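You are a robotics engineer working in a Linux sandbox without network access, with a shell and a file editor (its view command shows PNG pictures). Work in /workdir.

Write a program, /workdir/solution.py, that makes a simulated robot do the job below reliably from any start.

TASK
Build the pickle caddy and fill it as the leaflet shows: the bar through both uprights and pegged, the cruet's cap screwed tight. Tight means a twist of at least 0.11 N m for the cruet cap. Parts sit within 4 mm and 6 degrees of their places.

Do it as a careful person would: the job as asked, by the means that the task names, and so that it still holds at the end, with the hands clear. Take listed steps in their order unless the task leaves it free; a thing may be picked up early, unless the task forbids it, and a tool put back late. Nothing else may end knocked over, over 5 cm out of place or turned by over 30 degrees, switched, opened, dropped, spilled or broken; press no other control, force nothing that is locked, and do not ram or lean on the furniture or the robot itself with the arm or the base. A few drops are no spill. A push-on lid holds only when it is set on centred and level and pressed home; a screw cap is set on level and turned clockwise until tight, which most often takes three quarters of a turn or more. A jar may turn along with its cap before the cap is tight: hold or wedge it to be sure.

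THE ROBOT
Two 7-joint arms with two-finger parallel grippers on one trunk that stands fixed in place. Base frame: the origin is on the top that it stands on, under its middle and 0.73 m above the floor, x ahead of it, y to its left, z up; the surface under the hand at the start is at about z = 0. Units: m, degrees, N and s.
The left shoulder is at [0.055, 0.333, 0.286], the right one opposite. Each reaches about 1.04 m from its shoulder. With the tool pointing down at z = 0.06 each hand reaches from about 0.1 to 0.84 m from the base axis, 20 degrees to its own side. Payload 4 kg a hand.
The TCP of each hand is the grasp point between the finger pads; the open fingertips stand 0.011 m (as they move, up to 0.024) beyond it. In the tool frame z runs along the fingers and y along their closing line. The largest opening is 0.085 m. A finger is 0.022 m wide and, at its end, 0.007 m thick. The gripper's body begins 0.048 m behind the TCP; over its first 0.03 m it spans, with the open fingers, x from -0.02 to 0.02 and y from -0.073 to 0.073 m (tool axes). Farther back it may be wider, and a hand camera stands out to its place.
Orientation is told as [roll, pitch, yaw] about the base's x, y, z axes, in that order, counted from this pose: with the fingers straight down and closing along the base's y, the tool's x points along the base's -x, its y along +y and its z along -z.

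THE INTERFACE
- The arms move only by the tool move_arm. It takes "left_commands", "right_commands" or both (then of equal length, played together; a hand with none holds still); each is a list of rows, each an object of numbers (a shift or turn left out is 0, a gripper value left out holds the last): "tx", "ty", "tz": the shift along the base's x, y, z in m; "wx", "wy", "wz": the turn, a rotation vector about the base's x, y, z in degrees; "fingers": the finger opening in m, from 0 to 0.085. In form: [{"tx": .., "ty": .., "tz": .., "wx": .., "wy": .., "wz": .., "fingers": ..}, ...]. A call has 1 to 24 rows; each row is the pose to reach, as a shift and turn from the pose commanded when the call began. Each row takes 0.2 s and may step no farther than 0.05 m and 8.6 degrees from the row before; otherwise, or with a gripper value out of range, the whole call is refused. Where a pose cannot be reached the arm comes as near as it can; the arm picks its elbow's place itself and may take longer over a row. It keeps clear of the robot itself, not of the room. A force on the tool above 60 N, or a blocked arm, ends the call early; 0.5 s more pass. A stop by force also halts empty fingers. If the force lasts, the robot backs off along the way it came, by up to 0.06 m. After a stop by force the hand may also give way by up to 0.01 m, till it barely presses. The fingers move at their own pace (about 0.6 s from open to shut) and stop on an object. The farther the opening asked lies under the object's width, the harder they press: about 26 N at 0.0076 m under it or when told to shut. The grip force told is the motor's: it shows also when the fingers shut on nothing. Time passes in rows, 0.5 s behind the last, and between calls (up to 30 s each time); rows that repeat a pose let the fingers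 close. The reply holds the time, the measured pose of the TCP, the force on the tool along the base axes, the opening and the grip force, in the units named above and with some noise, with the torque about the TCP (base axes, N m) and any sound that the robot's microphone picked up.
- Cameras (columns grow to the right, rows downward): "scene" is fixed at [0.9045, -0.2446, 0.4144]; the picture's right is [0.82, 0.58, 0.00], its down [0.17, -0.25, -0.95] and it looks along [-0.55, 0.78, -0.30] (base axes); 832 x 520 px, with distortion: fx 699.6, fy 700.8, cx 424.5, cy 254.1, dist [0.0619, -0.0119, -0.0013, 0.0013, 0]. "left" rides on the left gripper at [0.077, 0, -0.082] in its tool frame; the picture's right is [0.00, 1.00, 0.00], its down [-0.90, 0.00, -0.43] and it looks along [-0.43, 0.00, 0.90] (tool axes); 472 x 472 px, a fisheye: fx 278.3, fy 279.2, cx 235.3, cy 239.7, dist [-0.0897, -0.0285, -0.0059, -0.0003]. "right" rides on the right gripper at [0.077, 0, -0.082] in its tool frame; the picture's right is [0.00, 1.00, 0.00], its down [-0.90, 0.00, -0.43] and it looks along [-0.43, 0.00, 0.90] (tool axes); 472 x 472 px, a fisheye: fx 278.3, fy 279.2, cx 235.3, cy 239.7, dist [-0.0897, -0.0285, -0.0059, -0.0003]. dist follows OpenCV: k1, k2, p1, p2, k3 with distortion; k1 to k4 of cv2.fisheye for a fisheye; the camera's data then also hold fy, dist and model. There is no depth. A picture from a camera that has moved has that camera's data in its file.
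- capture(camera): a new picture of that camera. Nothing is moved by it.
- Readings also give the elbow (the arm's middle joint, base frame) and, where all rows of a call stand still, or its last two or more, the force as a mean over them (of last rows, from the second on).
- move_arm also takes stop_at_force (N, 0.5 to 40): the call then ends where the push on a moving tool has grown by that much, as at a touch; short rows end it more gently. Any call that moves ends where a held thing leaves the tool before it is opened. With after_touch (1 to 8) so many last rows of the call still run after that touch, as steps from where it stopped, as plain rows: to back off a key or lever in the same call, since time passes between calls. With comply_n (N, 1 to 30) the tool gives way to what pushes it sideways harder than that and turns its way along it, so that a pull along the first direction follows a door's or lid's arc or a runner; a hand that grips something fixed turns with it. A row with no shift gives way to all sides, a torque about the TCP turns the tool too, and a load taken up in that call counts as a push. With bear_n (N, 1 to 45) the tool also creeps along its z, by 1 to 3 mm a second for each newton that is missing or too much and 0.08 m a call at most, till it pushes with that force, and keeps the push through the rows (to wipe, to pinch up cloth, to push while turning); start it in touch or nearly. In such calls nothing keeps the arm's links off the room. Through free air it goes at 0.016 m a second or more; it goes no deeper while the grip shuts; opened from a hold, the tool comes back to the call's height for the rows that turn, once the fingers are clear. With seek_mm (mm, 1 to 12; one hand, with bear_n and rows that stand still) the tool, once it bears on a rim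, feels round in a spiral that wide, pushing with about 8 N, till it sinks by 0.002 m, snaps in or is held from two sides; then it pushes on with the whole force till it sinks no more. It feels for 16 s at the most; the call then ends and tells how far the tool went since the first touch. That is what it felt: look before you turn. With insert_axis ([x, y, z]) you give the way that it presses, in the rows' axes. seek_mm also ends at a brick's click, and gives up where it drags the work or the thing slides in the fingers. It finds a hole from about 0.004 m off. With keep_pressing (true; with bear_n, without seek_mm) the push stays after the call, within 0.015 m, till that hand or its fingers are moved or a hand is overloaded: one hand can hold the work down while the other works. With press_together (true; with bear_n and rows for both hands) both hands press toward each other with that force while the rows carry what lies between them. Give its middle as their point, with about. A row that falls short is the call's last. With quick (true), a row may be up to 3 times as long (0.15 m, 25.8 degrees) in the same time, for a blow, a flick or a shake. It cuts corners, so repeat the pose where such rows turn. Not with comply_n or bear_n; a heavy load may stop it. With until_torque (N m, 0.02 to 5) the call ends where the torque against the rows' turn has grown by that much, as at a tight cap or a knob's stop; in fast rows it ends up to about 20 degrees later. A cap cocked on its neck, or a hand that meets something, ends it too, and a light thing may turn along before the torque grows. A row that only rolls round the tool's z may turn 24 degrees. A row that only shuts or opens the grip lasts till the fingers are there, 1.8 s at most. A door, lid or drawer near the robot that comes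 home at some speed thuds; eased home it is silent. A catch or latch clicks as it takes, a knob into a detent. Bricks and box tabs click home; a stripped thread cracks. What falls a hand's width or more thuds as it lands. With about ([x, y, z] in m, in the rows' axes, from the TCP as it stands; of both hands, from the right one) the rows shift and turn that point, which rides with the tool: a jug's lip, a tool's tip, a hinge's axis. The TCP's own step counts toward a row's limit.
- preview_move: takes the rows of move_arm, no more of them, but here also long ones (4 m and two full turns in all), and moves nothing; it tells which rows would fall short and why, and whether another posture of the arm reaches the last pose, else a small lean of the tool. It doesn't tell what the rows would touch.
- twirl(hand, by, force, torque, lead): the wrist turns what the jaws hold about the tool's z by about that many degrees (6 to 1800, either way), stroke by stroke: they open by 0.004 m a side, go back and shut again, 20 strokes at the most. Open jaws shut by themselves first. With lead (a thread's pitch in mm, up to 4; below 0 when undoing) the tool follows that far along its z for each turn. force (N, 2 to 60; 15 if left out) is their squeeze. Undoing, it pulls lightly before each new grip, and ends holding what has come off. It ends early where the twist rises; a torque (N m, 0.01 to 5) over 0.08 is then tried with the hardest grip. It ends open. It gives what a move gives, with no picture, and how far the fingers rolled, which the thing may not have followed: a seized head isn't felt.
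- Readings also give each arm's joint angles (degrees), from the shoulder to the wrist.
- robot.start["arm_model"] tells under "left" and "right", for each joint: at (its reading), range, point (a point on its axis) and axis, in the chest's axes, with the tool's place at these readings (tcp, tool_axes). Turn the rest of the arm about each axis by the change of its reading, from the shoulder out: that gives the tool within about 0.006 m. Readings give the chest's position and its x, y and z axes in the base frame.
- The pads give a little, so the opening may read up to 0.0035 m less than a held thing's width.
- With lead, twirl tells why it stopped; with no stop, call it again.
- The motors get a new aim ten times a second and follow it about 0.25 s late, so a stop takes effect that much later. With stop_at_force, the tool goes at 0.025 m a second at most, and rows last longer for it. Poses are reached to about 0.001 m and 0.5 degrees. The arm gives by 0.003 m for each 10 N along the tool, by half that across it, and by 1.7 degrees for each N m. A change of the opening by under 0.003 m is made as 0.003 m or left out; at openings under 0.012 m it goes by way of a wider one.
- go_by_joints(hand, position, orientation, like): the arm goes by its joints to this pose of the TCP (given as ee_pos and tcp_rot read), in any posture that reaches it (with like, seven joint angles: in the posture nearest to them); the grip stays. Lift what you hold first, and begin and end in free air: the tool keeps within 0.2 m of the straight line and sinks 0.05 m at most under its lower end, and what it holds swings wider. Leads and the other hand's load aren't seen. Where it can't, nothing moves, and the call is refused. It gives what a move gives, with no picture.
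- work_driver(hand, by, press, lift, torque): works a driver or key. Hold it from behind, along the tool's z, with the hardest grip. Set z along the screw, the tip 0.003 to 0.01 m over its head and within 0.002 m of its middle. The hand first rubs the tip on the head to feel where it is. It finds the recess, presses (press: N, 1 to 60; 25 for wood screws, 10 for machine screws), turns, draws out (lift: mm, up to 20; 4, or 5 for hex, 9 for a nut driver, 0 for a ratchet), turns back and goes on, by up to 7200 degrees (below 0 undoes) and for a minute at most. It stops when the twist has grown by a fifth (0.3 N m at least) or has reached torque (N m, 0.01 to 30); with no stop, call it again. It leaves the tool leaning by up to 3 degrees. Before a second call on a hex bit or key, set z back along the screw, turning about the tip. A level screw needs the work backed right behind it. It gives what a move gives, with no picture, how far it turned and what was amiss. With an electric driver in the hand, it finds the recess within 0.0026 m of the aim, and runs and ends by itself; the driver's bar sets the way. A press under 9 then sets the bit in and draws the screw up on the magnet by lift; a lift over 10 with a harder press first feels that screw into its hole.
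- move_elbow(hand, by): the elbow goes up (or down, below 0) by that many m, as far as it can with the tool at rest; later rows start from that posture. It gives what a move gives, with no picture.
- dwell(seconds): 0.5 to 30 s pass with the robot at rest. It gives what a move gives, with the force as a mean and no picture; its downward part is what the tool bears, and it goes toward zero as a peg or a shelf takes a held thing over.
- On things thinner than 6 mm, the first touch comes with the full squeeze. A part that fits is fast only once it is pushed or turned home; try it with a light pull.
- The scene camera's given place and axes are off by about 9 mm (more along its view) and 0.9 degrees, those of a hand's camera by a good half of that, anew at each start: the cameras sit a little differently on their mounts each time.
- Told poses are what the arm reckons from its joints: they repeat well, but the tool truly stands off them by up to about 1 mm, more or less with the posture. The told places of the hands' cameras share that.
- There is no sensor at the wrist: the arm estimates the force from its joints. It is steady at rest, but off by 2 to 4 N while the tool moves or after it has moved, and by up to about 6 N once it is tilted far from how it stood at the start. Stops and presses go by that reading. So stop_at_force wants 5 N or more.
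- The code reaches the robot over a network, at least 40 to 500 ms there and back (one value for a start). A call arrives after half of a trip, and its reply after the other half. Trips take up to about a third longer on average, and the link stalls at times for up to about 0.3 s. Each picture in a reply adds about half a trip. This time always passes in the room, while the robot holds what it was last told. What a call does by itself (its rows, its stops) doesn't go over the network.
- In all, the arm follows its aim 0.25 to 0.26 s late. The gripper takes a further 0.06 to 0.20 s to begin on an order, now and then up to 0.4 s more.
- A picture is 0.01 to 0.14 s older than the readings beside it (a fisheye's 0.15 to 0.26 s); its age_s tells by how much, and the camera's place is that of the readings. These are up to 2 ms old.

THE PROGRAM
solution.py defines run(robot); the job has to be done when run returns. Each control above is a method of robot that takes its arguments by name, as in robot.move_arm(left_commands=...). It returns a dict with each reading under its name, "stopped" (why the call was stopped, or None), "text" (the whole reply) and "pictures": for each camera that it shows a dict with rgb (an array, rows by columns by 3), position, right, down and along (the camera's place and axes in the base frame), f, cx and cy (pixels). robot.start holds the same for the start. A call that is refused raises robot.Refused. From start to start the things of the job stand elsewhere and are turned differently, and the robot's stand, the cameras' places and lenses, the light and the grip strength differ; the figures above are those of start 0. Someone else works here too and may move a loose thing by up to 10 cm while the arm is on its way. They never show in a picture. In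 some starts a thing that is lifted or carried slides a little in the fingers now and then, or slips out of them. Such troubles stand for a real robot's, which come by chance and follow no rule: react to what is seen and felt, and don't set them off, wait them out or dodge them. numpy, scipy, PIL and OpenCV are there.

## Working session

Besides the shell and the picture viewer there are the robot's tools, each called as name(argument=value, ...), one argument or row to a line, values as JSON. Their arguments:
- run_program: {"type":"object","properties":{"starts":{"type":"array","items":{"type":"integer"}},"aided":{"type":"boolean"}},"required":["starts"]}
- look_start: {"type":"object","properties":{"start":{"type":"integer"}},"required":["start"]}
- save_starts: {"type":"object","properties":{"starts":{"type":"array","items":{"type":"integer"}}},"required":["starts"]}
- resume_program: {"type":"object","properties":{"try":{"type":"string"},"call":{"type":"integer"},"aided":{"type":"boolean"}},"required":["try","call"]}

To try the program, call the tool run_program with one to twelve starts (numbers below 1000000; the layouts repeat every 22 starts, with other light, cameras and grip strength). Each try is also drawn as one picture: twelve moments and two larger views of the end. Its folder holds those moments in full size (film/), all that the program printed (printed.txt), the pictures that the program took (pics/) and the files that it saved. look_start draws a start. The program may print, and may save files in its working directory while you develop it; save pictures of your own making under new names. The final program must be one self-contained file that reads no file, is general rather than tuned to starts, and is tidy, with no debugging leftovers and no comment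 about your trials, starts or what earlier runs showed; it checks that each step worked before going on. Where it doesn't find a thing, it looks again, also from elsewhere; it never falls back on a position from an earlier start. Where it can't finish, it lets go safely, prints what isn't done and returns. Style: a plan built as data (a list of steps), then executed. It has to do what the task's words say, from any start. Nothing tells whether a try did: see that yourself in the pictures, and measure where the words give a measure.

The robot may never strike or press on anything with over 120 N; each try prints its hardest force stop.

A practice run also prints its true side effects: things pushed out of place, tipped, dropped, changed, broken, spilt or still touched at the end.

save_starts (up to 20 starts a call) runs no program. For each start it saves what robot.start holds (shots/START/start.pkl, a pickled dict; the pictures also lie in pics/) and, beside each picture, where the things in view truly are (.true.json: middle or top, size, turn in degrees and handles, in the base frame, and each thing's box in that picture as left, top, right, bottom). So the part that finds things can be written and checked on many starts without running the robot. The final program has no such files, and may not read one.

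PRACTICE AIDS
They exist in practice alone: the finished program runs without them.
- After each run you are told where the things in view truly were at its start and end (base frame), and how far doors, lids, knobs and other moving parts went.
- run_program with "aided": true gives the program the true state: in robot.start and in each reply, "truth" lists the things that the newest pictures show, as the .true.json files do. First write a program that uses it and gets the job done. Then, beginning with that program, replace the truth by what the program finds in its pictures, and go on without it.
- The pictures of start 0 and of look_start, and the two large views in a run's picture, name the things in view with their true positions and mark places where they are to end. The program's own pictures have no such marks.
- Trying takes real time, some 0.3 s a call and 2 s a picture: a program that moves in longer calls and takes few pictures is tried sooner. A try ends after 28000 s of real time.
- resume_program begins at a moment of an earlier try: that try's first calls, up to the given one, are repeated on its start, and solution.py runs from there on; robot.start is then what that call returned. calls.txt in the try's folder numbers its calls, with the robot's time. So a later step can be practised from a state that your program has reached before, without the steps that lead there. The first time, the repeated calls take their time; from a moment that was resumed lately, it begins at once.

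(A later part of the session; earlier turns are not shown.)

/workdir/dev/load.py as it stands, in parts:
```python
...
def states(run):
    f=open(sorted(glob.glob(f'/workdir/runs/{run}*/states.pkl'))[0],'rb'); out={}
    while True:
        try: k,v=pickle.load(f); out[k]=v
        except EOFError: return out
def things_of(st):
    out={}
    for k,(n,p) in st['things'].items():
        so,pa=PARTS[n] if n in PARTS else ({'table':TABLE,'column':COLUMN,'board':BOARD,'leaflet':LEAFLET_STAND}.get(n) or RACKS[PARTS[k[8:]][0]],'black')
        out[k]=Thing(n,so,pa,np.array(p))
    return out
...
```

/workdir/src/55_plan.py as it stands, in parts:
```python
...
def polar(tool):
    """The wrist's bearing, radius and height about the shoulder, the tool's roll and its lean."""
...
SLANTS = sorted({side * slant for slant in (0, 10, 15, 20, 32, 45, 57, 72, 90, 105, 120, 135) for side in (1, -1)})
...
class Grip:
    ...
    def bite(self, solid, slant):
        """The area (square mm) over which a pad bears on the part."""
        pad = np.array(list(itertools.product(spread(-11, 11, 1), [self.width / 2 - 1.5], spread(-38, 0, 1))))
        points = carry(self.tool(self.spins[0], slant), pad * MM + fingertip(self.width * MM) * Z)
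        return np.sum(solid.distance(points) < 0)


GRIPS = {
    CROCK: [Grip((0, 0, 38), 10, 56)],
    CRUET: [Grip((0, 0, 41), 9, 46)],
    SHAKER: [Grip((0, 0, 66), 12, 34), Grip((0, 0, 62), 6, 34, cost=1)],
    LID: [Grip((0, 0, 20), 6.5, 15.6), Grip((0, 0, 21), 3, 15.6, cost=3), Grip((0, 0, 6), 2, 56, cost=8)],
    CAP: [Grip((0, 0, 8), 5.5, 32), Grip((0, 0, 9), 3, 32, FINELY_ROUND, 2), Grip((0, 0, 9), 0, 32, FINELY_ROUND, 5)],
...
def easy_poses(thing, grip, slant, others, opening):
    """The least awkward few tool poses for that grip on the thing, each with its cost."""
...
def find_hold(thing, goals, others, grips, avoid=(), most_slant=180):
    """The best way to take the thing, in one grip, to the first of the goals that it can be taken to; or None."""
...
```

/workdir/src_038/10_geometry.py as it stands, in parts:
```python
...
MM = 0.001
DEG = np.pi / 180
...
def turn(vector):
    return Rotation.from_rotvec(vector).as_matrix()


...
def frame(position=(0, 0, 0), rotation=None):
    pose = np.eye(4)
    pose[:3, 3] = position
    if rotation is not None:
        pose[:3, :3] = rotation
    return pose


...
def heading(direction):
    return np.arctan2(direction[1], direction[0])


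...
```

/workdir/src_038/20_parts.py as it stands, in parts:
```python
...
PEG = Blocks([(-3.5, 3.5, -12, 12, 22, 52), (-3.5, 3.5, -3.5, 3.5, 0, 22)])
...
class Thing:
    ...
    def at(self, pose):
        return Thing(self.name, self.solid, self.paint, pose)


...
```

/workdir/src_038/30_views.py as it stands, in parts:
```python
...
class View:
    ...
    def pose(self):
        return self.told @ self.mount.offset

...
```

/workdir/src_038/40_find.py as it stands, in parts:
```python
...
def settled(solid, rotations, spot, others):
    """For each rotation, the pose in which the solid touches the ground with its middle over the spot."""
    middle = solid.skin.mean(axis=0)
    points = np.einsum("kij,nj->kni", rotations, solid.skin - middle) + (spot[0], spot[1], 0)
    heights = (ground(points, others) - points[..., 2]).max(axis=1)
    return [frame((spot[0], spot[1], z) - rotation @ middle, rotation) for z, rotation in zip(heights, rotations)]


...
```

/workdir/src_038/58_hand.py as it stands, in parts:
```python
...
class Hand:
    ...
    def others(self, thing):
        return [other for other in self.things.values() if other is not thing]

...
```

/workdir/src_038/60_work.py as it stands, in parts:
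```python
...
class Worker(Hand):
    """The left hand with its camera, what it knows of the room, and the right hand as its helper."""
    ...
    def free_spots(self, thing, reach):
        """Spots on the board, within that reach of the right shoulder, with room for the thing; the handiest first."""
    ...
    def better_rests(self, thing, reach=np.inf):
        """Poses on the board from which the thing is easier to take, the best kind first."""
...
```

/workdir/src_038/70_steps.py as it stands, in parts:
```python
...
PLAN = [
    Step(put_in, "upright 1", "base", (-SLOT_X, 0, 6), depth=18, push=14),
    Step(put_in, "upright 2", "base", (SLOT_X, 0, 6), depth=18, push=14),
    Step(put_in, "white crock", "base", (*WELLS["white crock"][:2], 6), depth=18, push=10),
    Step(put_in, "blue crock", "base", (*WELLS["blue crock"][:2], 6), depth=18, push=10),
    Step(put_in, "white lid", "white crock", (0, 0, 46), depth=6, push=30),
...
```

```bash
cd /workdir; for s in 65 91 69; do echo "== $s"; grep -E "TROUBLE|^TAKE.*cost|DRAG|GET_HELP T|DROP|LOCATE|====" runs/039_start$s/log.txt | head -32 | cut -c1-150; done
```

```text
== 65
LOCATE 0.77 peg 1 (470.4 258.6 38.1) T0.4 err(0.4 -1.4 0.1) trueT0 yawerr-1.8 sc(77 77 13 18) cpu0
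TAKE peg 1 cost0.5 grip[0, 0, 44] tilt0 roll-8>12
DROP peg 1 (425.3 394.5 30.0) 112
==== STEP peg 1 call 51 t119
LOCATE 0.69 peg 1 (405.0 410.0 15.5) T89.9 err(-0.0 -1.0 -0.5) trueT90 yawerr-80.9 sc(29 15 33 20 20 18) cpu1
LOCATE 0.65 peg 1 (405.2 409.9 15.7) T89.9 err(0.2 -1.1 -0.3) trueT90 yawerr-68.2 sc(66 65 27 65 35) cpu0
TAKE peg 1 cost23.3 grip[0, 0, 28] tilt33 roll-48>-97
LOCATE 0.67 peg 1 (376.8 829.8 15.6) T89.8 err(0.8 -1.2 -0.4) trueT90 yawerr52.7 sc(69 67 21 67 21) cpu0
TAKE peg 1 cost20.3 grip[0, 0, 25] tilt45 roll88>53
LOCATE 0.80 peg 1 (470.8 259.3 38.3) T0.2 err(-0.2 -0.7 0.3) trueT0 yawerr0.2 sc(81 80 11 18) cpu0
==== DONE peg 1 t246
LOCATE 0.80 peg 2 (470.4 839.1 38.0) T0.4 err(0.4 -0.9 0.0) trueT0 yawerr0.9 sc(81 80 29 20) cpu0
TAKE peg 2 cost1.2 grip[0, 0, 44] tilt0 roll50>-8
DROP peg 2 (504.7 491.4 30.0) 137
==== STEP peg 2 call 136 t279
LOCATE 0.76 peg 2 (503.2 525.9 15.6) T90.0 err(0.2 -1.1 -0.4) trueT90 yawerr-65.0 sc(11 17 23 22 19 41) cpu1
LOCATE 0.71 peg 2 (503.2 525.9 15.4) T90.0 err(0.2 -1.1 -0.6) trueT90 yawerr-45.8 sc(71 71 20 71 22) cpu0
TAKE peg 2 cost26.0 grip[0, 0, 8] tilt0 roll70>16
LOCATE 0.77 peg 2 (377.5 832.1 15.5) T90.1 err(0.5 -0.9 -0.5) trueT90 yawerr41.9 sc(77 77 25 77 25) cpu0
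TAKE peg 2 cost22.1 grip[0, 0, 38] tilt0 roll16>-73
LOCATE 0.75 peg 2 (371.1 853.5 15.5) T90.3 err(1.1 -0.5 -0.5) trueT90 yawerr-28.7 sc(75 75 21 75 25) cpu0
TAKE peg 2 cost23.6 grip[0, 0, 38] tilt0 roll106>17
LOCATE 0.73 peg 2 (370.6 848.4 15.5) T90.0 err(0.6 -0.6 -0.5) trueT90 yawerr-12.0 sc(73 73 25 73 32) cpu0
TAKE peg 2 cost22.1 grip[0, 0, 38] tilt0 roll17>-72
LOCATE 0.69 peg 2 (375.8 848.1 15.5) T89.9 err(-0.2 -0.9 -0.5) trueT90 yawerr22.9 sc(69 69 18 69 19) cpu0
!!!! TROUBLE the peg 2 could not be set right
LOCATE 0.70 peg 2 (375.8 848.0 15.5) T89.8 err(-0.2 -1.0 -0.5) trueT90 yawerr48.9 sc(72 70 21 70 21) cpu0
TAKE peg 2 cost22.8 grip[0, 0, 38] tilt0 roll108>18
LOCATE 0.78 peg 2 (377.2 852.4 15.5) T90.0 err(0.2 -0.6 -0.5) trueT90 yawerr-0.8 sc(78 78 24 78 25) cpu0
TAKE peg 2 cost22.1 grip[0, 0, 38] tilt0 roll17>-74
LOCATE 0.75 peg 2 (371.9 854.0 15.6) T90.2 err(0.9 -1.0 -0.4) trueT90 yawerr-5.9 sc(77 75 19 75 22) cpu0
TAKE peg 2 cost23.3 grip[0, 0, 38] tilt0 roll106>17
== 91
LOCATE 0.77 peg 1 (420.2 309.2 37.9) T0.6 err(0.2 -0.8 -0.1) trueT0 yawerr-1.8 sc(76 77 15 23) cpu0
TAKE peg 1 cost2.0 grip[0, 0, 44] tilt1 roll-1>84
DROP peg 1 (452.1 713.5 30.0) 228
==== STEP peg 1 call 52 t113
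LOCATE 0.69 peg 1 (409.4 712.2 15.4) T90.1 err(0.4 0.2 -0.6) trueT90 yawerr-31.6 sc(14 14 17 18 17 19) cpu1
LOCATE 0.74 peg 1 (409.3 712.3 15.6) T90.0 err(0.3 0.3 -0.4) trueT90 yawerr-33.4 sc(74 74 17 74 21) cpu0
TAKE peg 1 cost25.6 grip[0, 0, 8] tilt0 roll-3>20
LOCATE 0.66 peg 1 (269.2 922.4 15.7) T90.0 err(0.2 0.4 -0.3) trueT90 yawerr25.5 sc(70 66 14 66 19) cpu0
TAKE peg 1 cost20.0 grip[0, 0, 25] tilt45 roll31>54
LOCATE 0.79 peg 1 (419.4 310.0 38.0) T0.1 err(-0.6 -0.0 0.0) trueT0 yawerr-0.2 sc(79 79 14 15) cpu0
==== DONE peg 1 t242
LOCATE 0.80 peg 2 (420.0 889.6 37.9) T0.6 err(-0.0 -0.4 -0.1) trueT0 yawerr0.3 sc(81 80 25 23) cpu0
TAKE peg 2 cost1.6 grip[0, 0, 44] tilt1 roll56>-15
DROP peg 2 (460.7 730.1 30.0) 313
==== STEP peg 2 call 144 t270
LOCATE 0.71 peg 2 (484.9 707.7 9.9) T107.0 err(-0.1 -0.3 -0.1) trueT104 yawerr16.5 sc(10 13 46 17 71 23) cpu1
LOCATE 0.75 peg 2 (484.6 707.6 9.9) T107.7 err(-0.4 -0.4 -0.1) trueT104 yawerr19.0 sc(74 74 13 75 22) cpu0
DRAG peg 2 (484.6 707.6 9.9) T107.7 err(-0.4 -0.4 -0.1) trueT104 yawerr19.0
DRAG True peg 2 (498.8 760.8 9.9) T107.7 err(13.8 52.8 -0.1) trueT104 yawerr19.0 sc() cpu1
LOCATE 0.83 peg 2 (485.2 707.6 3.5) T89.9 err(0.2 -0.4 -0.5) trueT90 yawerr-3.6 sc(7 2 27 16 83 27) cpu1
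LOCATE 0.67 peg 2 (485.5 707.8 4.3) T96.2 err(0.5 -0.2 0.3) trueT90 yawerr22.0 sc(68 38 8 67 25) cpu0
DRAG peg 2 (485.5 707.8 4.3) T96.2 err(0.5 -0.2 0.3) trueT90 yawerr22.0
DRAG True peg 2 (499.8 761.0 4.3) T96.2 err(14.8 53.0 0.3) trueT90 yawerr22.0 sc() cpu22
LOCATE 0.73 peg 2 (498.1 758.6 3.6) T90.1 err(0.1 -0.4 -0.4) trueT90 yawerr-86.4 sc(70 73 21 73 30) cpu0
TAKE peg 2 cost26.9 grip[0, 0, 52] tilt1 roll104>35
LOCATE 0.74 peg 2 (321.7 878.0 15.5) T89.9 err(-0.3 -0.0 -0.5) trueT90 yawerr58.3 sc(75 74 17 74 28) cpu0
TAKE peg 2 cost22.0 grip[0, 0, 38] tilt0 roll36>-53
LOCATE 0.70 peg 2 (326.2 877.6 15.6) T89.9 err(0.2 -0.4 -0.4) trueT90 yawerr-13.0 sc(71 69 18 70 23) cpu0
!!!! TROUBLE the peg 2 could not be set right
LOCATE 0.67 peg 2 (326.1 877.7 15.7) T89.9 err(0.1 -0.3 -0.3) trueT90 yawerr-20.9 sc(67 67 18 67 23) cpu0
TAKE peg 2 cost24.8 grip[0, 0, 38] tilt0 roll-52>-143
LOCATE 0.64 peg 2 (328.3 880.7 15.6) T89.7 err(0.3 -0.3 -0.4) trueT90 yawerr-25.3 sc(68 64 16 64 20) cpu0
== 69
LOCATE 0.76 peg 1 (419.9 310.0 38.1) T0.3 err(-0.1 0.0 0.1) trueT0 yawerr-0.9 sc(77 76 15 23) cpu0
TAKE peg 1 cost0.5 grip[0, 0, 44] tilt0 roll-2>20
DROP peg 1 (475.6 642.8 30.0) 123
==== STEP peg 1 call 51 t102
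LOCATE 0.07 peg 1 (469.6 651.8 53.1) T24.6 err(49.6 -238.2 15.1) trueT0 yawerr33.5 sc(0 0 0 0 0 0) cpu3
LOCATE 0.07 peg 1 (469.6 651.8 53.1) T24.6 err(49.6 -238.2 15.1) trueT0 yawerr33.5 sc(0 0 0 0 0 0) cpu3
LOCATE 0.66 peg 1 (419.5 890.2 37.9) T1.4 err(-0.5 0.2 -0.1) trueT0 yawerr0.8 sc(33 41 43 45 16 46) cpu3
DRAG peg 1 (419.5 890.2 37.9) T1.4 err(-0.5 0.2 -0.1) trueT0 yawerr0.8
DRAG True peg 1 (459.5 821.0 37.9) T1.4 err(39.5 -69.0 -0.1) trueT0 yawerr0.8 sc() cpu1
LOCATE 0.75 peg 1 (419.7 888.9 37.8) T7.5 err(-1.3 -0.1 -0.2) trueT6 yawerr-0.1 sc(48 53 40 45 69 78) cpu3
LOCATE 0.59 peg 1 (421.3 889.1 37.4) T6.9 err(0.3 0.1 -0.6) trueT6 yawerr2.6 sc(33 41 32 37 25 40) cpu3
DRAG peg 1 (421.3 889.1 37.4) T6.9 err(0.3 0.1 -0.6) trueT6 yawerr2.6
DRAG True peg 1 (423.9 898.8 37.4) T6.9 err(2.9 9.8 -0.6) trueT6 yawerr2.6 sc() cpu10
LOCATE 0.26 peg 1 (421.9 897.9 39.4) T5.1 err(0.9 7.9 1.4) trueT5 yawerr-0.2 sc(9 8 15 4 8 5) cpu4
LOCATE 0.69 peg 1 (421.0 890.9 38.7) T5.1 err(-0.0 0.9 0.7) trueT5 yawerr-0.7 sc(19 50 22 21 29 30) cpu3
DRAG peg 1 (421.0 890.9 38.7) T5.1 err(-0.0 0.9 0.7) trueT5 yawerr-0.7
DRAG True peg 1 (341.0 890.9 38.7) T5.1 err(-80.0 0.9 0.7) trueT5 yawerr-0.7 sc() cpu1
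LOCATE 0.01 peg 1 (341.0 890.9 38.7) T5.1 err(-80.0 0.9 0.7) trueT0 yawerr-0.7 sc(1 0 0 0 1 0) cpu2
LOCATE 0.01 peg 1 (341.0 890.9 38.7) T5.1 err(-80.0 0.9 0.7) trueT0 yawerr-0.7 sc(0 0 0 0 0 0) cpu2
LOCATE 0.67 peg 1 (420.2 890.7 38.3) T1.1 err(-0.8 0.7 0.3) trueT0 yawerr0.2 sc(48 40 44 18 68 67) cpu3
DRAG peg 1 (420.2 890.7 38.3) T1.1 err(-0.8 0.7 0.3) trueT0 yawerr0.2
DRAG True peg 1 (476.8 834.1 38.3) T1.1 err(55.8 -55.9 0.3) trueT0 yawerr0.2 sc() cpu2
LOCATE 0.79 peg 1 (420.5 888.8 38.3) T8.1 err(-0.5 -0.2 0.3) trueT7 yawerr-0.1 sc(65 80 59 41 53 42) cpu4
LOCATE 0.59 peg 1 (421.8 889.1 37.9) T7.4 err(0.8 0.1 -0.1) trueT7 yawerr1.9 sc(34 33 30 32 40 28) cpu4
!!!! TROUBLE the peg 1 could not be set right
LOCATE 0.62 peg 1 (421.3 889.2 38.3) T6.9 err(0.3 0.2 0.3) trueT7 yawerr0.4 sc(62 62 33) cpu0
DRAG peg 1 (421.3 889.2 38.3) T6.9 err(0.3 0.2 0.3) trueT7 yawerr0.4
DRAG False peg 1 (421.3 889.2 38.3) T6.9 err(0.3 0.2 0.3) trueT7 yawerr0.4 sc() cpu1
!!!! TROUBLE the peg 1 cannot be reached
LOCATE 0.63 peg 1 (421.2 889.2 38.3) T7.2 err(0.2 0.2 0.3) trueT7 yawerr-0.1 sc(62 63 37) cpu0
DRAG peg 1 (421.2 889.2 38.3) T7.2 err(0.2 0.2 0.3) trueT7 yawerr-0.1
DRAG False peg 1 (421.2 889.2 38.3) T7.2 err(0.2 0.2 0.3) trueT7 yawerr-0.1 sc() cpu1
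```

```bash
cd /workdir; for s in 62 66 67 70 71 72 73; do echo "== $s"; grep -E "TROUBLE|^TAKE.*cost|DRAG|GET_HELP T|DROP|LOCATE|====" runs/039_start$s/log.txt | sed -n 3,14p | cut -c1-110; done; grep -B12 -A3 "slipped" runs/039_start73/log.txt | cut -c1-170 | grep -v "dwel\|capt"
```

```text
== 62
DROP peg 1 (479.3 399.3 30.0) 104
==== STEP peg 1 call 52 t116
LOCATE 0.71 peg 1 (484.0 431.3 10.7) T88.6 err(1.0 1.3 1.7) trueT90 yawerr-4.0 sc(7 7 44 17 71 21) cpu0
LOCATE 0.74 peg 1 (483.4 431.1 9.7) T91.3 err(0.4 1.1 0.7) trueT90 yawerr2.8 sc(74 74 16 74 33) cpu0
DRAG peg 1 (483.4 431.1 9.7) T91.3 err(0.4 1.1 0.7) trueT90 yawerr2.8
DRAG True peg 1 (498.4 457.1 9.7) T91.3 err(15.4 27.1 0.7) trueT90 yawerr2.8 sc() cpu1
LOCATE 0.70 peg 1 (491.9 440.3 3.4) T87.9 err(-0.1 1.3 -0.6) trueT90 yawerr75.5 sc(11 8 20 70 24) cpu0
DRAG peg 1 (491.9 440.3 3.4) T87.9 err(-0.1 1.3 -0.6) trueT90 yawerr75.5
DRAG True peg 1 (501.6 442.8 3.4) T87.9 err(9.6 3.8 -0.6) trueT90 yawerr75.5 sc() cpu20
LOCATE 0.78 peg 1 (501.0 442.8 3.7) T89.8 err(0.0 0.8 -0.3) trueT90 yawerr-80.7 sc(66 69 22 78 28) cpu0
TAKE peg 1 cost28.0 grip[0, 0, 8] tilt1 roll-78>10
LOCATE 0.78 peg 1 (345.4 383.5 15.7) T89.6 err(0.4 0.5 -0.3) trueT90 yawerr20.0 sc(79 78 21 78 28) cpu0
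== 66
DROP peg 1 (499.9 413.2 30.0) 282
==== STEP peg 1 call 51 t106
LOCATE 0.78 peg 1 (505.1 382.7 15.5) T90.1 err(-0.9 -0.3 -0.5) trueT90 yawerr-72.3 sc(20 78 23 35 21 16) cpu1
LOCATE 0.71 peg 1 (505.4 382.9 15.5) T90.1 err(-0.6 -0.1 -0.5) trueT90 yawerr-46.4 sc(73 71 24 71 24) cpu0
TAKE peg 1 cost27.7 grip[0, 0, 8] tilt0 roll86>-14
LOCATE 0.82 peg 1 (388.6 328.2 15.8) T89.7 err(-0.4 -0.8 -0.2) trueT90 yawerr64.3 sc(83 82 24 82 26) cpu0
TAKE peg 1 cost23.1 grip[0, 0, 25] tilt45 roll-8>-117
LOCATE 0.84 peg 1 (469.4 359.1 38.1) T0.0 err(-0.6 -0.9 0.1) trueT0 yawerr0.4 sc(83 84 18 14) cpu0
==== DONE peg 1 t196
LOCATE 0.76 peg 2 (469.1 939.2 37.9) T0.2 err(-0.9 -0.8 -0.1) trueT0 yawerr0.4 sc(76 76 18 11) cpu0
    w.take(th,hold,views); w.carry_to(hold.leave); w.let_go(); R.say('DROP',name,_r(spot),round(way/DEG))
== 67
DROP peg 1 (453.2 599.9 30.0) 144
==== STEP peg 1 call 51 t104
LOCATE 0.60 peg 1 (466.8 628.1 15.5) T90.0 err(-0.2 0.1 -0.5) trueT90 yawerr85.5 sc(63 54 62 17 61 63) cpu4
LOCATE 0.58 peg 1 (466.9 628.0 15.5) T89.8 err(-0.1 0.0 -0.5) trueT90 yawerr33.2 sc(22 57 16 27 24 17) cpu4
TAKE peg 1 cost26.8 grip[0, 0, 22] tilt0 roll-88>71
LOCATE 0.74 peg 1 (359.3 403.4 15.8) T89.8 err(-0.7 0.4 -0.2) trueT90 yawerr72.5 sc(74 74 20 74 22) cpu0
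TAKE peg 1 cost24.3 grip[0, 0, 25] tilt45 roll40>-113
LOCATE 0.79 peg 1 (435.8 411.5 38.0) T0.3 err(-0.2 0.5 0.0) trueT0 yawerr0.3 sc(79 79 17 16) cpu0
==== DONE peg 1 t203
LOCATE 0.69 peg 2 (434.6 991.1 38.1) T0.5 err(0.6 0.1 0.1) trueT0 yawerr-1.4 sc(69 69 8 15) cpu0
    w.take(th,hold,views); w.carry_to(hold.leave); w.let_go(); R.say('DROP',name,_r(spot),round(way/DEG))
== 70
DROP peg 1 (509.8 421.7 30.0) 241
==== STEP peg 1 call 51 t102
LOCATE 0.66 peg 1 (495.9 395.5 15.5) T90.0 err(0.9 -0.5 -0.5) trueT90 yawerr37.9 sc(65 56 66 18 20 15) cpu1
LOCATE 0.68 peg 1 (495.7 395.5 15.5) T89.9 err(0.7 -0.5 -0.5) trueT90 yawerr-23.0 sc(69 68 19 68 64) cpu0
TAKE peg 1 cost24.4 grip[0, 0, 25] tilt45 roll-87>63
LOCATE 0.81 peg 1 (470.6 359.7 38.1) T0.4 err(0.6 -0.3 0.1) trueT0 yawerr0.1 sc(80 81 12 13) cpu0
==== DONE peg 1 t155
LOCATE 0.77 peg 2 (471.1 939.4 38.0) T0.5 err(1.1 -0.6 -0.0) trueT0 yawerr-0.6 sc(78 77 14 11) cpu0
    w.take(th,hold,views); w.carry_to(hold.leave); w.let_go(); R.say('DROP',name,_r(spot),round(way/DEG))
== 71
DROP peg 1 (512.8 569.1 30.0) 177
==== STEP peg 1 call 51 t127
LOCATE 0.81 peg 1 (487.4 549.3 15.5) T90.0 err(-0.6 0.3 -0.5) trueT90 yawerr45.3 sc(10 23 9 20 16 17) cpu1
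LOCATE 0.77 peg 1 (487.6 549.3 15.5) T90.0 err(-0.4 0.3 -0.5) trueT90 yawerr-68.5 sc(78 77 22 77 42) cpu0
TAKE peg 1 cost30.0 grip[0, 0, 8] tilt0 roll37>130
LOCATE 0.67 peg 1 (353.9 507.4 15.5) T89.9 err(-1.1 0.4 -0.5) trueT90 yawerr-73.6 sc(66 67 18 67 20) cpu0
TAKE peg 1 cost24.7 grip[0, 0, 25] tilt45 roll-28>-117
LOCATE 0.81 peg 1 (470.0 360.6 38.1) T0.6 err(0.0 0.6 0.1) trueT0 yawerr-0.1 sc(80 81 26 16) cpu0
==== DONE peg 1 t237
LOCATE 0.65 peg 2 (469.1 939.8 38.0) T0.3 err(-0.9 -0.2 -0.0) trueT0 yawerr1.1 sc(66 65 16 12) cpu0
    w.take(th,hold,views); w.carry_to(hold.leave); w.let_go(); R.say('DROP',name,_r(spot),round(way/DEG))
== 72
DROP peg 1 (509.4 818.4 30.0) 195
==== STEP peg 1 call 52 t120
LOCATE 0.56 peg 1 (482.1 808.5 15.4) T90.0 err(1.1 -0.5 -0.6) trueT90 yawerr80.7 sc(71 69 69 71 69 71) cpu4
LOCATE 0.58 peg 1 (481.9 808.3 15.5) T89.9 err(0.9 -0.7 -0.5) trueT90 yawerr-80.8 sc(59 18 58 60 60 60) cpu4
TAKE peg 1 cost28.0 grip[0, 0, 8] tilt0 roll31>-38
LOCATE 0.75 peg 1 (467.1 938.4 38.1) T0.3 err(0.1 -0.6 0.1) trueT0 yawerr-0.4 sc(86 75 20 16) cpu0
DRAG peg 1 (467.1 938.4 38.1) T0.3 err(0.1 -0.6 0.1) trueT0 yawerr-0.4
DRAG True peg 1 (387.1 938.4 38.1) T0.3 err(-79.9 -0.6 0.1) trueT0 yawerr-0.4 sc() cpu1
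LOCATE 0.63 peg 1 (307.8 948.6 15.8) T90.0 err(0.8 -0.4 -0.2) trueT90 yawerr-77.4 sc(19 63 21 18 16 10) cpu1
LOCATE 0.58 peg 1 (307.4 948.2 15.6) T90.1 err(0.4 -0.8 -0.4) trueT90 yawerr-55.9 sc(62 33 60 20 19 24) cpu5
TAKE peg 1 cost24.0 grip[0, 0, 38] tilt0 roll-39>-129
LOCATE 0.55 peg 1 (304.7 944.1 15.7) T90.0 err(0.7 -0.9 -0.3) trueT90 yawerr74.0 sc(56 55 57 57 56 55) cpu4
== 73
DROP peg 1 (465.0 630.4 30.0) 328
==== STEP peg 1 call 51 t103
LOCATE 0.71 peg 1 (493.4 614.4 3.5) T90.0 err(-0.6 0.4 -0.5) trueT90 yawerr-87.3 sc(71 18 7 11 70 20) cpu1
LOCATE 0.70 peg 1 (493.1 614.5 3.5) T89.6 err(-0.9 0.5 -0.5) trueT90 yawerr-13.8 sc(74 70 23 70 28) cpu0
TAKE peg 1 cost23.4 grip[0, 0, 38] tilt0 roll69>10
LOCATE 0.68 peg 1 (284.5 798.5 15.6) T89.8 err(-0.5 0.5 -0.4) trueT90 yawerr-0.7 sc(71 68 19 68 35) cpu0
TAKE peg 1 cost22.1 grip[0, 0, 38] tilt0 roll11>-78
LOCATE 0.62 peg 1 (287.4 797.7 15.8) T89.5 err(-0.6 -0.3 -0.2) trueT90 yawerr45.0 sc(63 62 20 62 50) cpu0
TAKE peg 1 cost22.7 grip[0, 0, 38] tilt1 roll102>12
LOCATE 0.61 peg 1 (287.5 803.2 15.7) T89.8 err(-0.5 0.2 -0.3) trueT90 yawerr-40.3 sc(67 32 67 24 26 12) cpu4
TAKE peg 1 cost22.1 grip[0, 0, 38] tilt0 roll11>-80
LOCATE 0.62 peg 1 (282.6 802.5 15.8) T90.6 err(-0.4 0.5 -0.2) trueT90 yawerr-27.0 sc(46 36 34 47 22 36) cpu3
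SET_RIGHT peg 1
TAKE peg 1 cost22.8 grip[0, 0, 38] tilt1 roll101>13
  #238 move 23  t637 (292.4 794.3 88.0) (-0.1 -0.4 140.9) F(-2.5 0.7 1.1) T(-0.11 -0.21 0.03) op41.9 (-70 42 -10 89 10 50 95) 
  #241 move 1  t639 (291.3 795.0 78.1) (-0.1 -0.4 141.0) F(-1.3 1.3 1.3) T(-0.26 -0.17 -0.02) op41.9 (-70 43 -10 89 10 49 94) 
  #242 move 8 stop_a=8 t641 (291.5 795.1 38.0) (-0.1 -0.4 141.0) F(-2.2 1.4 1.8) T(0.00 -0.35 0.09) op41.9 (-69 47 -10 90 11 44 94) 
  #243 move 1  t643 (291.6 795.2 37.8) (-0.1 -0.4 141.0) F(-1.9 0.4 2.6) T(0.07 -0.30 0.05) op23.9 (-69 47 -10 90 11 43 94) 
TAKE peg 1 (282.3 802.8 16.0) T90.4 err(-0.7 -0.2 -0.0) trueT90 yawerr-50.9 sc(77 69) cpu0
  #244 move 4  t644 (291.8 794.6 62.1) (-0.2 -0.4 141.0) F(-1.0 0.1 0.0) T(-0.34 -0.25 0.00) op23.9 (-70 44 -10 90 10 46 94) 
  #245 move 13  t647 (290.6 807.6 62.7) (-0.1 -0.2 -128.7) F(-1.5 0.2 2.8) T(-0.10 -0.19 0.16) op19.3 (-57 45 13 87 -12 49 22) 
!!!! TROUBLE the peg 1 slipped out of the fingers
RECOVER 
  #247 move 2  t649 (291.0 807.9 67.8) (-0.1 0.0 -128.7) F(-2.3 -0.5 0.5) T(0.11 -0.39 0.08) op14.8 (-57 45 13 87 -12 49 22) ['stopped in row 1 (left hand): the held thin
FIND_STRAYS set()
```

```bash
cd /workdir/dev; export OMP_NUM_THREADS=1 OPENBLAS_NUM_THREADS=1; cat > t48.py <<'E'
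"""does some rest lead to the peg's rack, in every layout?"""
from load import *
seen={}
for d in sorted(glob.glob('/workdir/runs/03[018]_start*')):
    run=os.path.basename(d); s=int(run.split('start')[1])
    if s%22 in seen or s%22%2!=int(sys.argv[1]): continue
    S=states(run); out=[]
    for name in ('peg 1','peg 2'):
        key=[k for k in S if isinstance(k,tuple) and k[1]==name]
        if not key: continue
        T=things_of(S[key[0]]); w=Worker.__new__(Worker); w.things=T; w.failed_takes=[]; w.seats={}; w.load=None
        th=T[name]; goal=T['rack of '+name].pose; t0=time.time()
        th.pose=settled(PEG,np.array([turn(90*DEG*Y)]),th.centre+(-0.04,0.03,0),w.others(th))[0]
        rests=list(w.better_rests(th))
        ok=[find_hold(th.at(p),[goal],w.others(th),GRIPS[PEG]) for p in rests[:18]]
        out.append('%s %s'%(name,''.join('x' if h else '.' for h in ok)))
    seen[s%22]=1; print(s%22,run,out,flush=True)
E
(timeout 570 python3 t48.py 0 > /tmp/o1.txt &  timeout 570 python3 t48.py 1 > /tmp/o2.txt; wait); cat /tmp/o1.txt /tmp/o2.txt
```

```text
18 030_start40 ['peg 1 ..................', 'peg 2 x....xxx.xxxx.x..x']
12 030_start56 ['peg 1 ..................', 'peg 2 xx.xxxxx.x.x.x.x.x']
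14 030_start58 ['peg 1 ..x....xx..x......', 'peg 2 xx.xxxxx.xxx.x.xxx']
16 030_start60 ['peg 1 .xx..x.xx..x.xxx.x', 'peg 2 xx.xxx.x.xxx.xxx.x']
20 030_start64 ['peg 1 .xx..x.xx..x..xx..', 'peg 2 xx.xxx.x.x.x..x...']
0 031_start66 ['peg 1 ..x....xx..x.xxx..', 'peg 2 xx.xxx.x.xxxxx.xxx']
2 031_start68 ['peg 1 .xx....xx..x.x....', 'peg 2 x....xx.xxxxx.x..x']
4 031_start70 ['peg 1 .xx..x.xx..x.x....', 'peg 2 xx.x.xxx..xxx....x']
6 031_start72 ['peg 1 ..x..x.xx..x......', 'peg 2 xx.xxxxx.xxx.x.xxx']
8 031_start74 ['peg 1 .xx..x.xxx.x.xx..x', 'peg 2 xx.xxx.x.xxxx....x']
10 038_start98 ['peg 1 xx.xxx.x.x.x..x...', 'peg 2 .xx..x..xx...xx..x']
19 030_start41 ['peg 1 .xx..x.xx..x..xx..', 'peg 2 xx.xxx.x.x.x.....x']
21 030_start43 ['peg 1 ..x..x.....x.x...x', 'peg 2 .x.xxx.x.x.xxx.xxx']
3 030_start47 ['peg 1 .xx..x.xx..x.x...x', 'peg 2 xx.xxx.x.x.xx.xxxx']
15 030_start59 ['peg 1 ..x..x.xx..x..xx..', 'peg 2 xx.xxx.x.x.x..x...']
17 030_start61 ['peg 1 .xx..x.x...x.x....', 'peg 2 .x.xxx.x.x.xx.x.x.']
1 031_start67 ['peg 1 ..x....xx....x....', 'peg 2 xx.xxx...x.xxxx.xx']
5 031_start71 ['peg 1 ..................', 'peg 2 xx.xxxxx.x.xx....x']
7 031_start73 ['peg 1 ..................', 'peg 2 xx.xxxx...x.x.x.xx']
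9 038_start97 ['peg 1 xx.xxxxx.xxx.xxxxx', 'peg 2 ..x..x.xx..x......']
```

```bash
cd /workdir/dev; export OMP_NUM_THREADS=1 OPENBLAS_NUM_THREADS=1; cat > t49.py <<'E'
from load import *
for run in ('030_start40','030_start56','031_start71','031_start73','031_start67'):
    S=states(run); name='peg 1'
    key=[k for k in S if isinstance(k,tuple) and k[1]==name]
    T=things_of(S[key[0]]); w=Worker.__new__(Worker); w.things=T; w.failed_takes=[]; w.seats={}; w.load=None
    th=T[name]; goal=T['rack of '+name].pose; oth=w.others(th)
    print(run,'rack',np.round(goal[:3,3]*1e3),round(heading(goal[:3,0])/DEG),'base',np.round(T['base'].pose[:3,3]*1e3),round(heading(T['base'].pose[:3,0])/DEG))
    seat=[s for s in PLAN if s.part==name][0].seat(w)
    for nm,g in (('rack',goal),('rack90',goal@frame(rotation=turn(np.pi/2*Z))),('bar',seat)):
        out=[]
        for grip in GRIPS[PEG][1:8]:
            for sl in SLANTS:
                if abs(sl)>=32 and grip.bite(PEG,sl)>15:
                    for c,t in easy_poses(th.at(g),grip,sl,oth,33*MM): out.append((round(c,1),grip.point[2],grip.depth,sl,round(polar(t)[3]/DEG)))
        print('  ',nm,[o for o in out if o[1] in(25,28)])
    th.pose=settled(PEG,np.array([turn(90*DEG*Y)]),th.centre+(-0.04,0.03,0),w.others(th))[0]
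    print('   spots',[np.round(s[:2]*1e3).tolist() for s in w.free_spots(th,np.inf)])
E
python3 t49.py
```

```text
030_start40 rack [429. 951.  12.] -91 base [407. 648.  12.] 94
   rack [(np.float64(3.8), 28, -4.7, -32, 140), (np.float64(0.5), 28, -4.7, 32, -40), (np.float64(3.8), 25, -8.1, -32, 140), (np.float64(0.4), 25, -8.1, 32, -40)]
   rack90 [(np.float64(4.9), 28, -4.7, -57, -98), (np.float64(2.3), 28, -4.7, -45, -102), (np.float64(1.3), 28, -4.7, -32, -107), (np.float64(0.7), 28, -4.7, 32, 73), (np.float64(1.9), 28, -4.7, 45, 78), (np.float64(4.0), 28, -4.7, 57, 82), (np.float64(2.2), 25, -8.1, -45, -101), (np.float64(1.2), 25, -8.1, -32, -107), (np.float64(0.6), 25, -8.1, 32, 73), (np.float64(1.8), 25, -8.1, 45, 79)]
   bar [(np.float64(4.8), 28, -4.7, -57, 76), (np.float64(3.9), 28, -4.7, -45, 82), (np.float64(3.7), 28, -4.7, -32, 91), (np.float64(3.7), 28, -4.7, 32, -89), (np.float64(4.3), 28, -4.7, 45, -98), (np.float64(5.5), 28, -4.7, 57, -104), (np.float64(3.5), 25, -8.1, -45, 82), (np.float64(3.5), 25, -8.1, -32, 91), (np.float64(3.5), 25, -8.1, 32, -89), (np.float64(4.0), 25, -8.1, 45, -98)]
   spots [[314.0, 923.0], [257.0, 964.0], [275.0, 863.0], [218.0, 904.0], [217.0, 824.0]]
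030_start56 rack [459. 940.  12.] -91 base [453. 705.  12.] -104
   rack []
   rack90 [(np.float64(5.0), 28, -4.7, -57, -100), (np.float64(2.4), 28, -4.7, -45, -104), (np.float64(1.4), 28, -4.7, -32, -109), (np.float64(0.6), 28, -4.7, 32, 71), (np.float64(1.9), 28, -4.7, 45, 76), (np.float64(4.0), 28, -4.7, 57, 80), (np.float64(2.2), 25, -8.1, -45, -104), (np.float64(1.3), 25, -8.1, -32, -109), (np.float64(0.6), 25, -8.1, 32, 71), (np.float64(1.7), 25, -8.1, 45, 76)]
   bar [(np.float64(5.5), 28, -4.7, -57, 104), (np.float64(4.8), 28, -4.7, -45, 112), (np.float64(4.6), 28, -4.7, -32, 121), (np.float64(3.3), 28, -4.7, 32, -59), (np.float64(4.0), 28, -4.7, 45, -68), (np.float64(5.1), 28, -4.7, 57, -76), (np.float64(4.4), 25, -8.1, -45, 111), (np.float64(4.6), 25, -8.1, -32, 121), (np.float64(3.3), 25, -8.1, 32, -59), (np.float64(3.6), 25, -8.1, 45, -69)]
   spots [[346.0, 911.0], [288.0, 951.0], [307.0, 851.0], [307.0, 771.0], [287.0, 691.0]]
031_start71 rack [469. 940.  12.] -91 base [430. 688.  12.] 86
   rack [(np.float64(2.7), 28, -4.7, 32, -43), (np.float64(2.6), 25, -8.1, 32, -43)]
   rack90 [(np.float64(5.0), 28, -4.7, -57, -101), (np.float64(2.4), 28, -4.7, -45, -105), (np.float64(1.4), 28, -4.7, -32, -110), (np.float64(0.6), 28, -4.7, 32, 70), (np.float64(1.9), 28, -4.7, 45, 75), (np.float64(3.9), 28, -4.7, 57, 79), (np.float64(2.3), 25, -8.1, -45, -105), (np.float64(1.4), 25, -8.1, -32, -110), (np.float64(0.6), 25, -8.1, 32, 70), (np.float64(1.7), 25, -8.1, 45, 75)]
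   bar [(np.float64(4.8), 28, -4.7, -57, 89), (np.float64(4.0), 28, -4.7, -45, 96), (np.float64(4.0), 28, -4.7, -32, 106), (np.float64(3.4), 28, -4.7, 32, -74), (np.float64(3.8), 28, -4.7, 45, -84), (np.float64(4.9), 28, -4.7, 57, -91), (np.float64(3.6), 25, -8.1, -45, 96), (np.float64(3.5), 25, -8.1, -32, 105), (np.float64(3.0), 25, -8.1, 32, -75), (np.float64(3.4), 25, -8.1, 45, -84)]
   spots [[355.0, 911.0], [278.0, 950.0], [298.0, 870.0], [259.0, 810.0], [279.0, 730.0]]
031_start73 rack [419. 890.  12.] -90 base [365. 612.  12.] -95
   rack [(np.float64(0.5), 28, -4.7, 32, -44), (np.float64(0.4), 25, -8.1, 32, -45)]
   rack90 [(np.float64(4.9), 28, -4.7, -57, -99), (np.float64(2.4), 28, -4.7, -45, -103), (np.float64(1.4), 28, -4.7, -32, -109), (np.float64(0.6), 28, -4.7, 32, 71), (np.float64(1.9), 28, -4.7, 45, 77), (np.float64(4.0), 28, -4.7, 57, 81), (np.float64(2.2), 25, -8.1, -45, -103), (np.float64(1.3), 25, -8.1, -32, -109), (np.float64(0.6), 25, -8.1, 32, 71), (np.float64(1.8), 25, -8.1, 45, 77)]
   bar [(np.float64(5.0), 28, -4.7, -57, 75), (np.float64(4.0), 28, -4.7, -45, 84), (np.float64(3.8), 28, -4.7, -32, 96), (np.float64(3.6), 28, -4.7, 32, -84), (np.float64(4.4), 28, -4.7, 45, -96), (np.float64(5.8), 28, -4.7, 57, -105), (np.float64(3.6), 25, -8.1, -45, 83), (np.float64(3.5), 25, -8.1, -32, 95), (np.float64(3.4), 25, -8.1, 32, -85), (np.float64(4.1), 25, -8.1, 45, -97)]
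   spots [[324.0, 920.0], [286.0, 860.0], [247.0, 920.0], [247.0, 800.0], [209.0, 860.0]]
031_start67 rack [433. 991.  12.] -89 base [360. 691.  12.] 79
   rack [(np.float64(3.1), 28, -4.7, -32, 141), (np.float64(0.5), 28, -4.7, 32, -39), (np.float64(2.3), 28, -4.7, 45, -43), (np.float64(3.1), 25, -8.1, -32, 141), (np.float64(0.4), 25, -8.1, 32, -39), (np.float64(2.6), 25, -8.1, 45, -43)]
   rack90 [(np.float64(5.0), 28, -4.7, -57, -99), (np.float64(2.4), 28, -4.7, -45, -103), (np.float64(1.7), 28, -4.7, -32, -108), (np.float64(1.0), 28, -4.7, 32, 72), (np.float64(1.9), 28, -4.7, 45, 77), (np.float64(4.0), 28, -4.7, 57, 81), (np.float64(2.2), 25, -8.1, -45, -102), (np.float64(1.6), 25, -8.1, -32, -107), (np.float64(0.9), 25, -8.1, 32, 73), (np.float64(1.8), 25, -8.1, 45, 78)]
   bar [(np.float64(4.6), 28, -4.7, -32, 119), (np.float64(3.4), 28, -4.7, 32, -61), (np.float64(4.2), 25, -8.1, -32, 119), (np.float64(3.0), 25, -8.1, 32, -61)]
   spots [[300.0, 941.0], [223.0, 960.0], [262.0, 880.0], [224.0, 820.0], [224.0, 740.0]]
```

```bash
cd /workdir; sed -n 215,311p src/40_find.py
```

```text
    if solid is BOARD:
        return [thing.pose]
    cover = Cover(thing, views, others)
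    if not solid.round:
        yaws = (0, 180) if solid is BASE or tilt_of(thing.pose) > DEG else (0, 60, 120) if solid is PEG else (0,)
        rotations = np.array([turn(yaw * DEG * Z) @ thing.pose[:3, :3] for yaw in yaws])
        if solid is BAR:
            rotations = np.array([turn(heading(thing.pose[:3, 0]) * Z) @ turn(roll * DEG * X) for roll in (0, 90)])
        poses = settled(solid, rotations, spot, [other for other in others if other.solid is BOARD])
        if solid in RACKS and tilt_of(thing.pose) > 45 * DEG:
            poses += [cover.slid(propped(solid, rotation, spot, others)) for rotation in rotations]
        elif solid is UPRIGHT:
            poses += [shifted(poses[0], aside * MM * poses[0][:3, 0]) for aside in (-6, 6)]
        return poses
    spot = carry(cover.slid(frame((spot[0], spot[1], ground(spot[None], others)[0]))), middle)
    chosen = [frame((spot[0], spot[1], ground(spot[None], others)[0]))]
    rests = sorted(round_rests(solid, spot, others), key=cover, reverse=True)
    count, fineness = (20, 0.4 * DEG) if thorough else (2, DEG)
    for low, high, apart in ((5, 45, 12), (45, 110, 50), (110, 181, 40))[:2 if solid in (CROCK, CRUET) else 3]:
        kind = []
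        for pose in (pose for pose in rests if low < tilt_of(pose) / DEG < high):
            if len(kind) < count and all(angle_between(pose[:3, 2], other[:3, 2]) > apart * fineness for other in kind):
                kind.append(pose)
        chosen += kind + [pose @ frame(2 * middle, turn(np.pi * X)) for pose in kind if solid is SHAKER and low == 45]
    return chosen[:1] + [cover.slid(pose) for pose in chosen[1:]]


def at_rest(thing):
    """How far a thing that rests in about this pose may differ from it."""
    if thing.solid in (BASE, BOARD, LEAFLET, BAR):
        return Belief(thing.pose, (20, 20, 0.01), (0.01, 0.01, 10))
    if not thing.solid.round and tilt_of(thing.pose) < 3 * DEG:
        return Belief(turned(thing.pose, swing(thing.pose[:3, 2], Z), thing.centre), (8, 8, 0.2), (0.4, 0.4, 15))
    if not thing.solid.round and abs(thing.pose[2, 0]) > np.cos(1.5 * DEG):
        return Belief(thing.pose, (8, 8, 0.2), (0.4, 0.4, 15))
    if tilt_of(thing.pose) < DEG or (abs(tilt_of(thing.pose) - 90 * DEG) < DEG and thing.solid in (CRUET, SHAKER)):
        return Belief(thing.pose, (8, 8, 0.05), (0.02, 0.02, 15))
    return Belief(thing.pose, (8, 8, 1.5), (5, 5, 15))


def match(thing, views, others, thorough=False):
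    """Fits the thing from a rough pose, whichever way it lies; tells how well that went, and the pose."""
    reaches = (9, 6, 4, 2.5, 2)
    if thing.solid not in (BASE, BOARD):
        views, reaches = best_views(views, thing.centre), (6, 4, 2.5, 2)
    trials = [thing.at(pose) for pose in ways_to_lie(thing, views, others, thorough)]
    results = [(fit(trial, views, at_rest(trial), others, reaches) - 0.25 * wrong_marks(trial, views, others),
                trial.pose) for trial in trials]
    return max(results, key=lambda result: result[0] - 0.04 * (tilt_of(result[1]) > DEG) - 0.03 * tilt_of(result[1]))


def search(thing, views, others, area, count=3, thorough=False):
    """Fits of the thing in the area, as pairs of how well it fits and its pose, best first."""
    results = [match(thing.at(pose), views, others, thorough) for pose in guesses(thing, views, area, others, count)]
    return sorted(results, key=lambda result: -result[0])


def search_base(thing, views, others, base):
    """Fits of the thing where it may have come to rest on the base."""
    if thing.paint != base.paint:
        poses = guesses(thing, views, base.centre[:2] + BASE_AREA, others, 2, (TABLE, BOARD, BASE))
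        poses = [pose for pose in poses if base.distance(pose[:3, 3]) < 25 * MM]
        return [match(thing.at(pose), views, others, True) for pose in poses]
    middle = thing.solid.skin.mean(axis=0)
    trials = [thing.at(propped(thing.solid, pose[:3, :3], carry(pose, middle), others))
              for pose in outline_guesses(thing, views, base)]
    return [(fit(trial, views, at_rest(trial), others), trial.pose) for trial in trials]


def tumbled(thing, views, others):
    """Fits a thing that may lean on anything and be turned in any way; tells how well that went, and the pose."""
    solid, cover, starts, results = thing.solid, Cover(thing, views, others), [], []
    centre = carry(cover.freed(thing.pose), solid.middle)
    poses = [frame(centre - rotation @ solid.middle, rotation) for rotation in Rotation.random(600, 0).as_matrix()]
    poses = [pose for pose in poses if solid not in (CROCK, CRUET) or tilt_of(pose) < 100 * DEG]
    for pose in [thing.pose] + sorted(poses, key=cover, reverse=True):
        angles = (gap_between(aligned(thing.at(pose), other), pose)[1] for other in starts)
        if len(starts) < 24 and all(angle > 25 * DEG for angle in angles):
            starts.append(pose)
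    for pose in starts:
        trial = thing.at(cover.freed(pose))
        score = fit(trial, views, Belief(trial.pose, (8, 8, 8), (15, 15, 15)), others, (8, 6, 4, 2.5, 2))
        unfounded = abs(gaps(trial.skin, others).min())
        score -= 0.25 * wrong_marks(trial, views, others) + 0.3 * ramp(unfounded, 2 * MM, 10 * MM)
        edges = sum(len(Outline(view, trial, others)) for view in views)
        results.append(((score - 0.25) * np.sqrt(edges) - 0.3 * tilt_of(trial.pose), (score, trial.pose)))
    return best(results)[1]


def missing(thing, view, others):
    """Whether the view shows none of the thing's paint where the thing should be in plain sight."""
    points = carry(thing.pose, thing.solid.skin[::max(1, len(thing.solid.skin) // 60)])
    points = points[view.shows(view.pixels(points)) & (norm(points - view.eye) < 0.45)]
    pixels = view.pixels(points[~view.hidden(points, view.hand + others, 3 * MM)])
    return len(pixels) > 35 and sample(view.paint(thing.paint), pixels).mean() < 0.1
```

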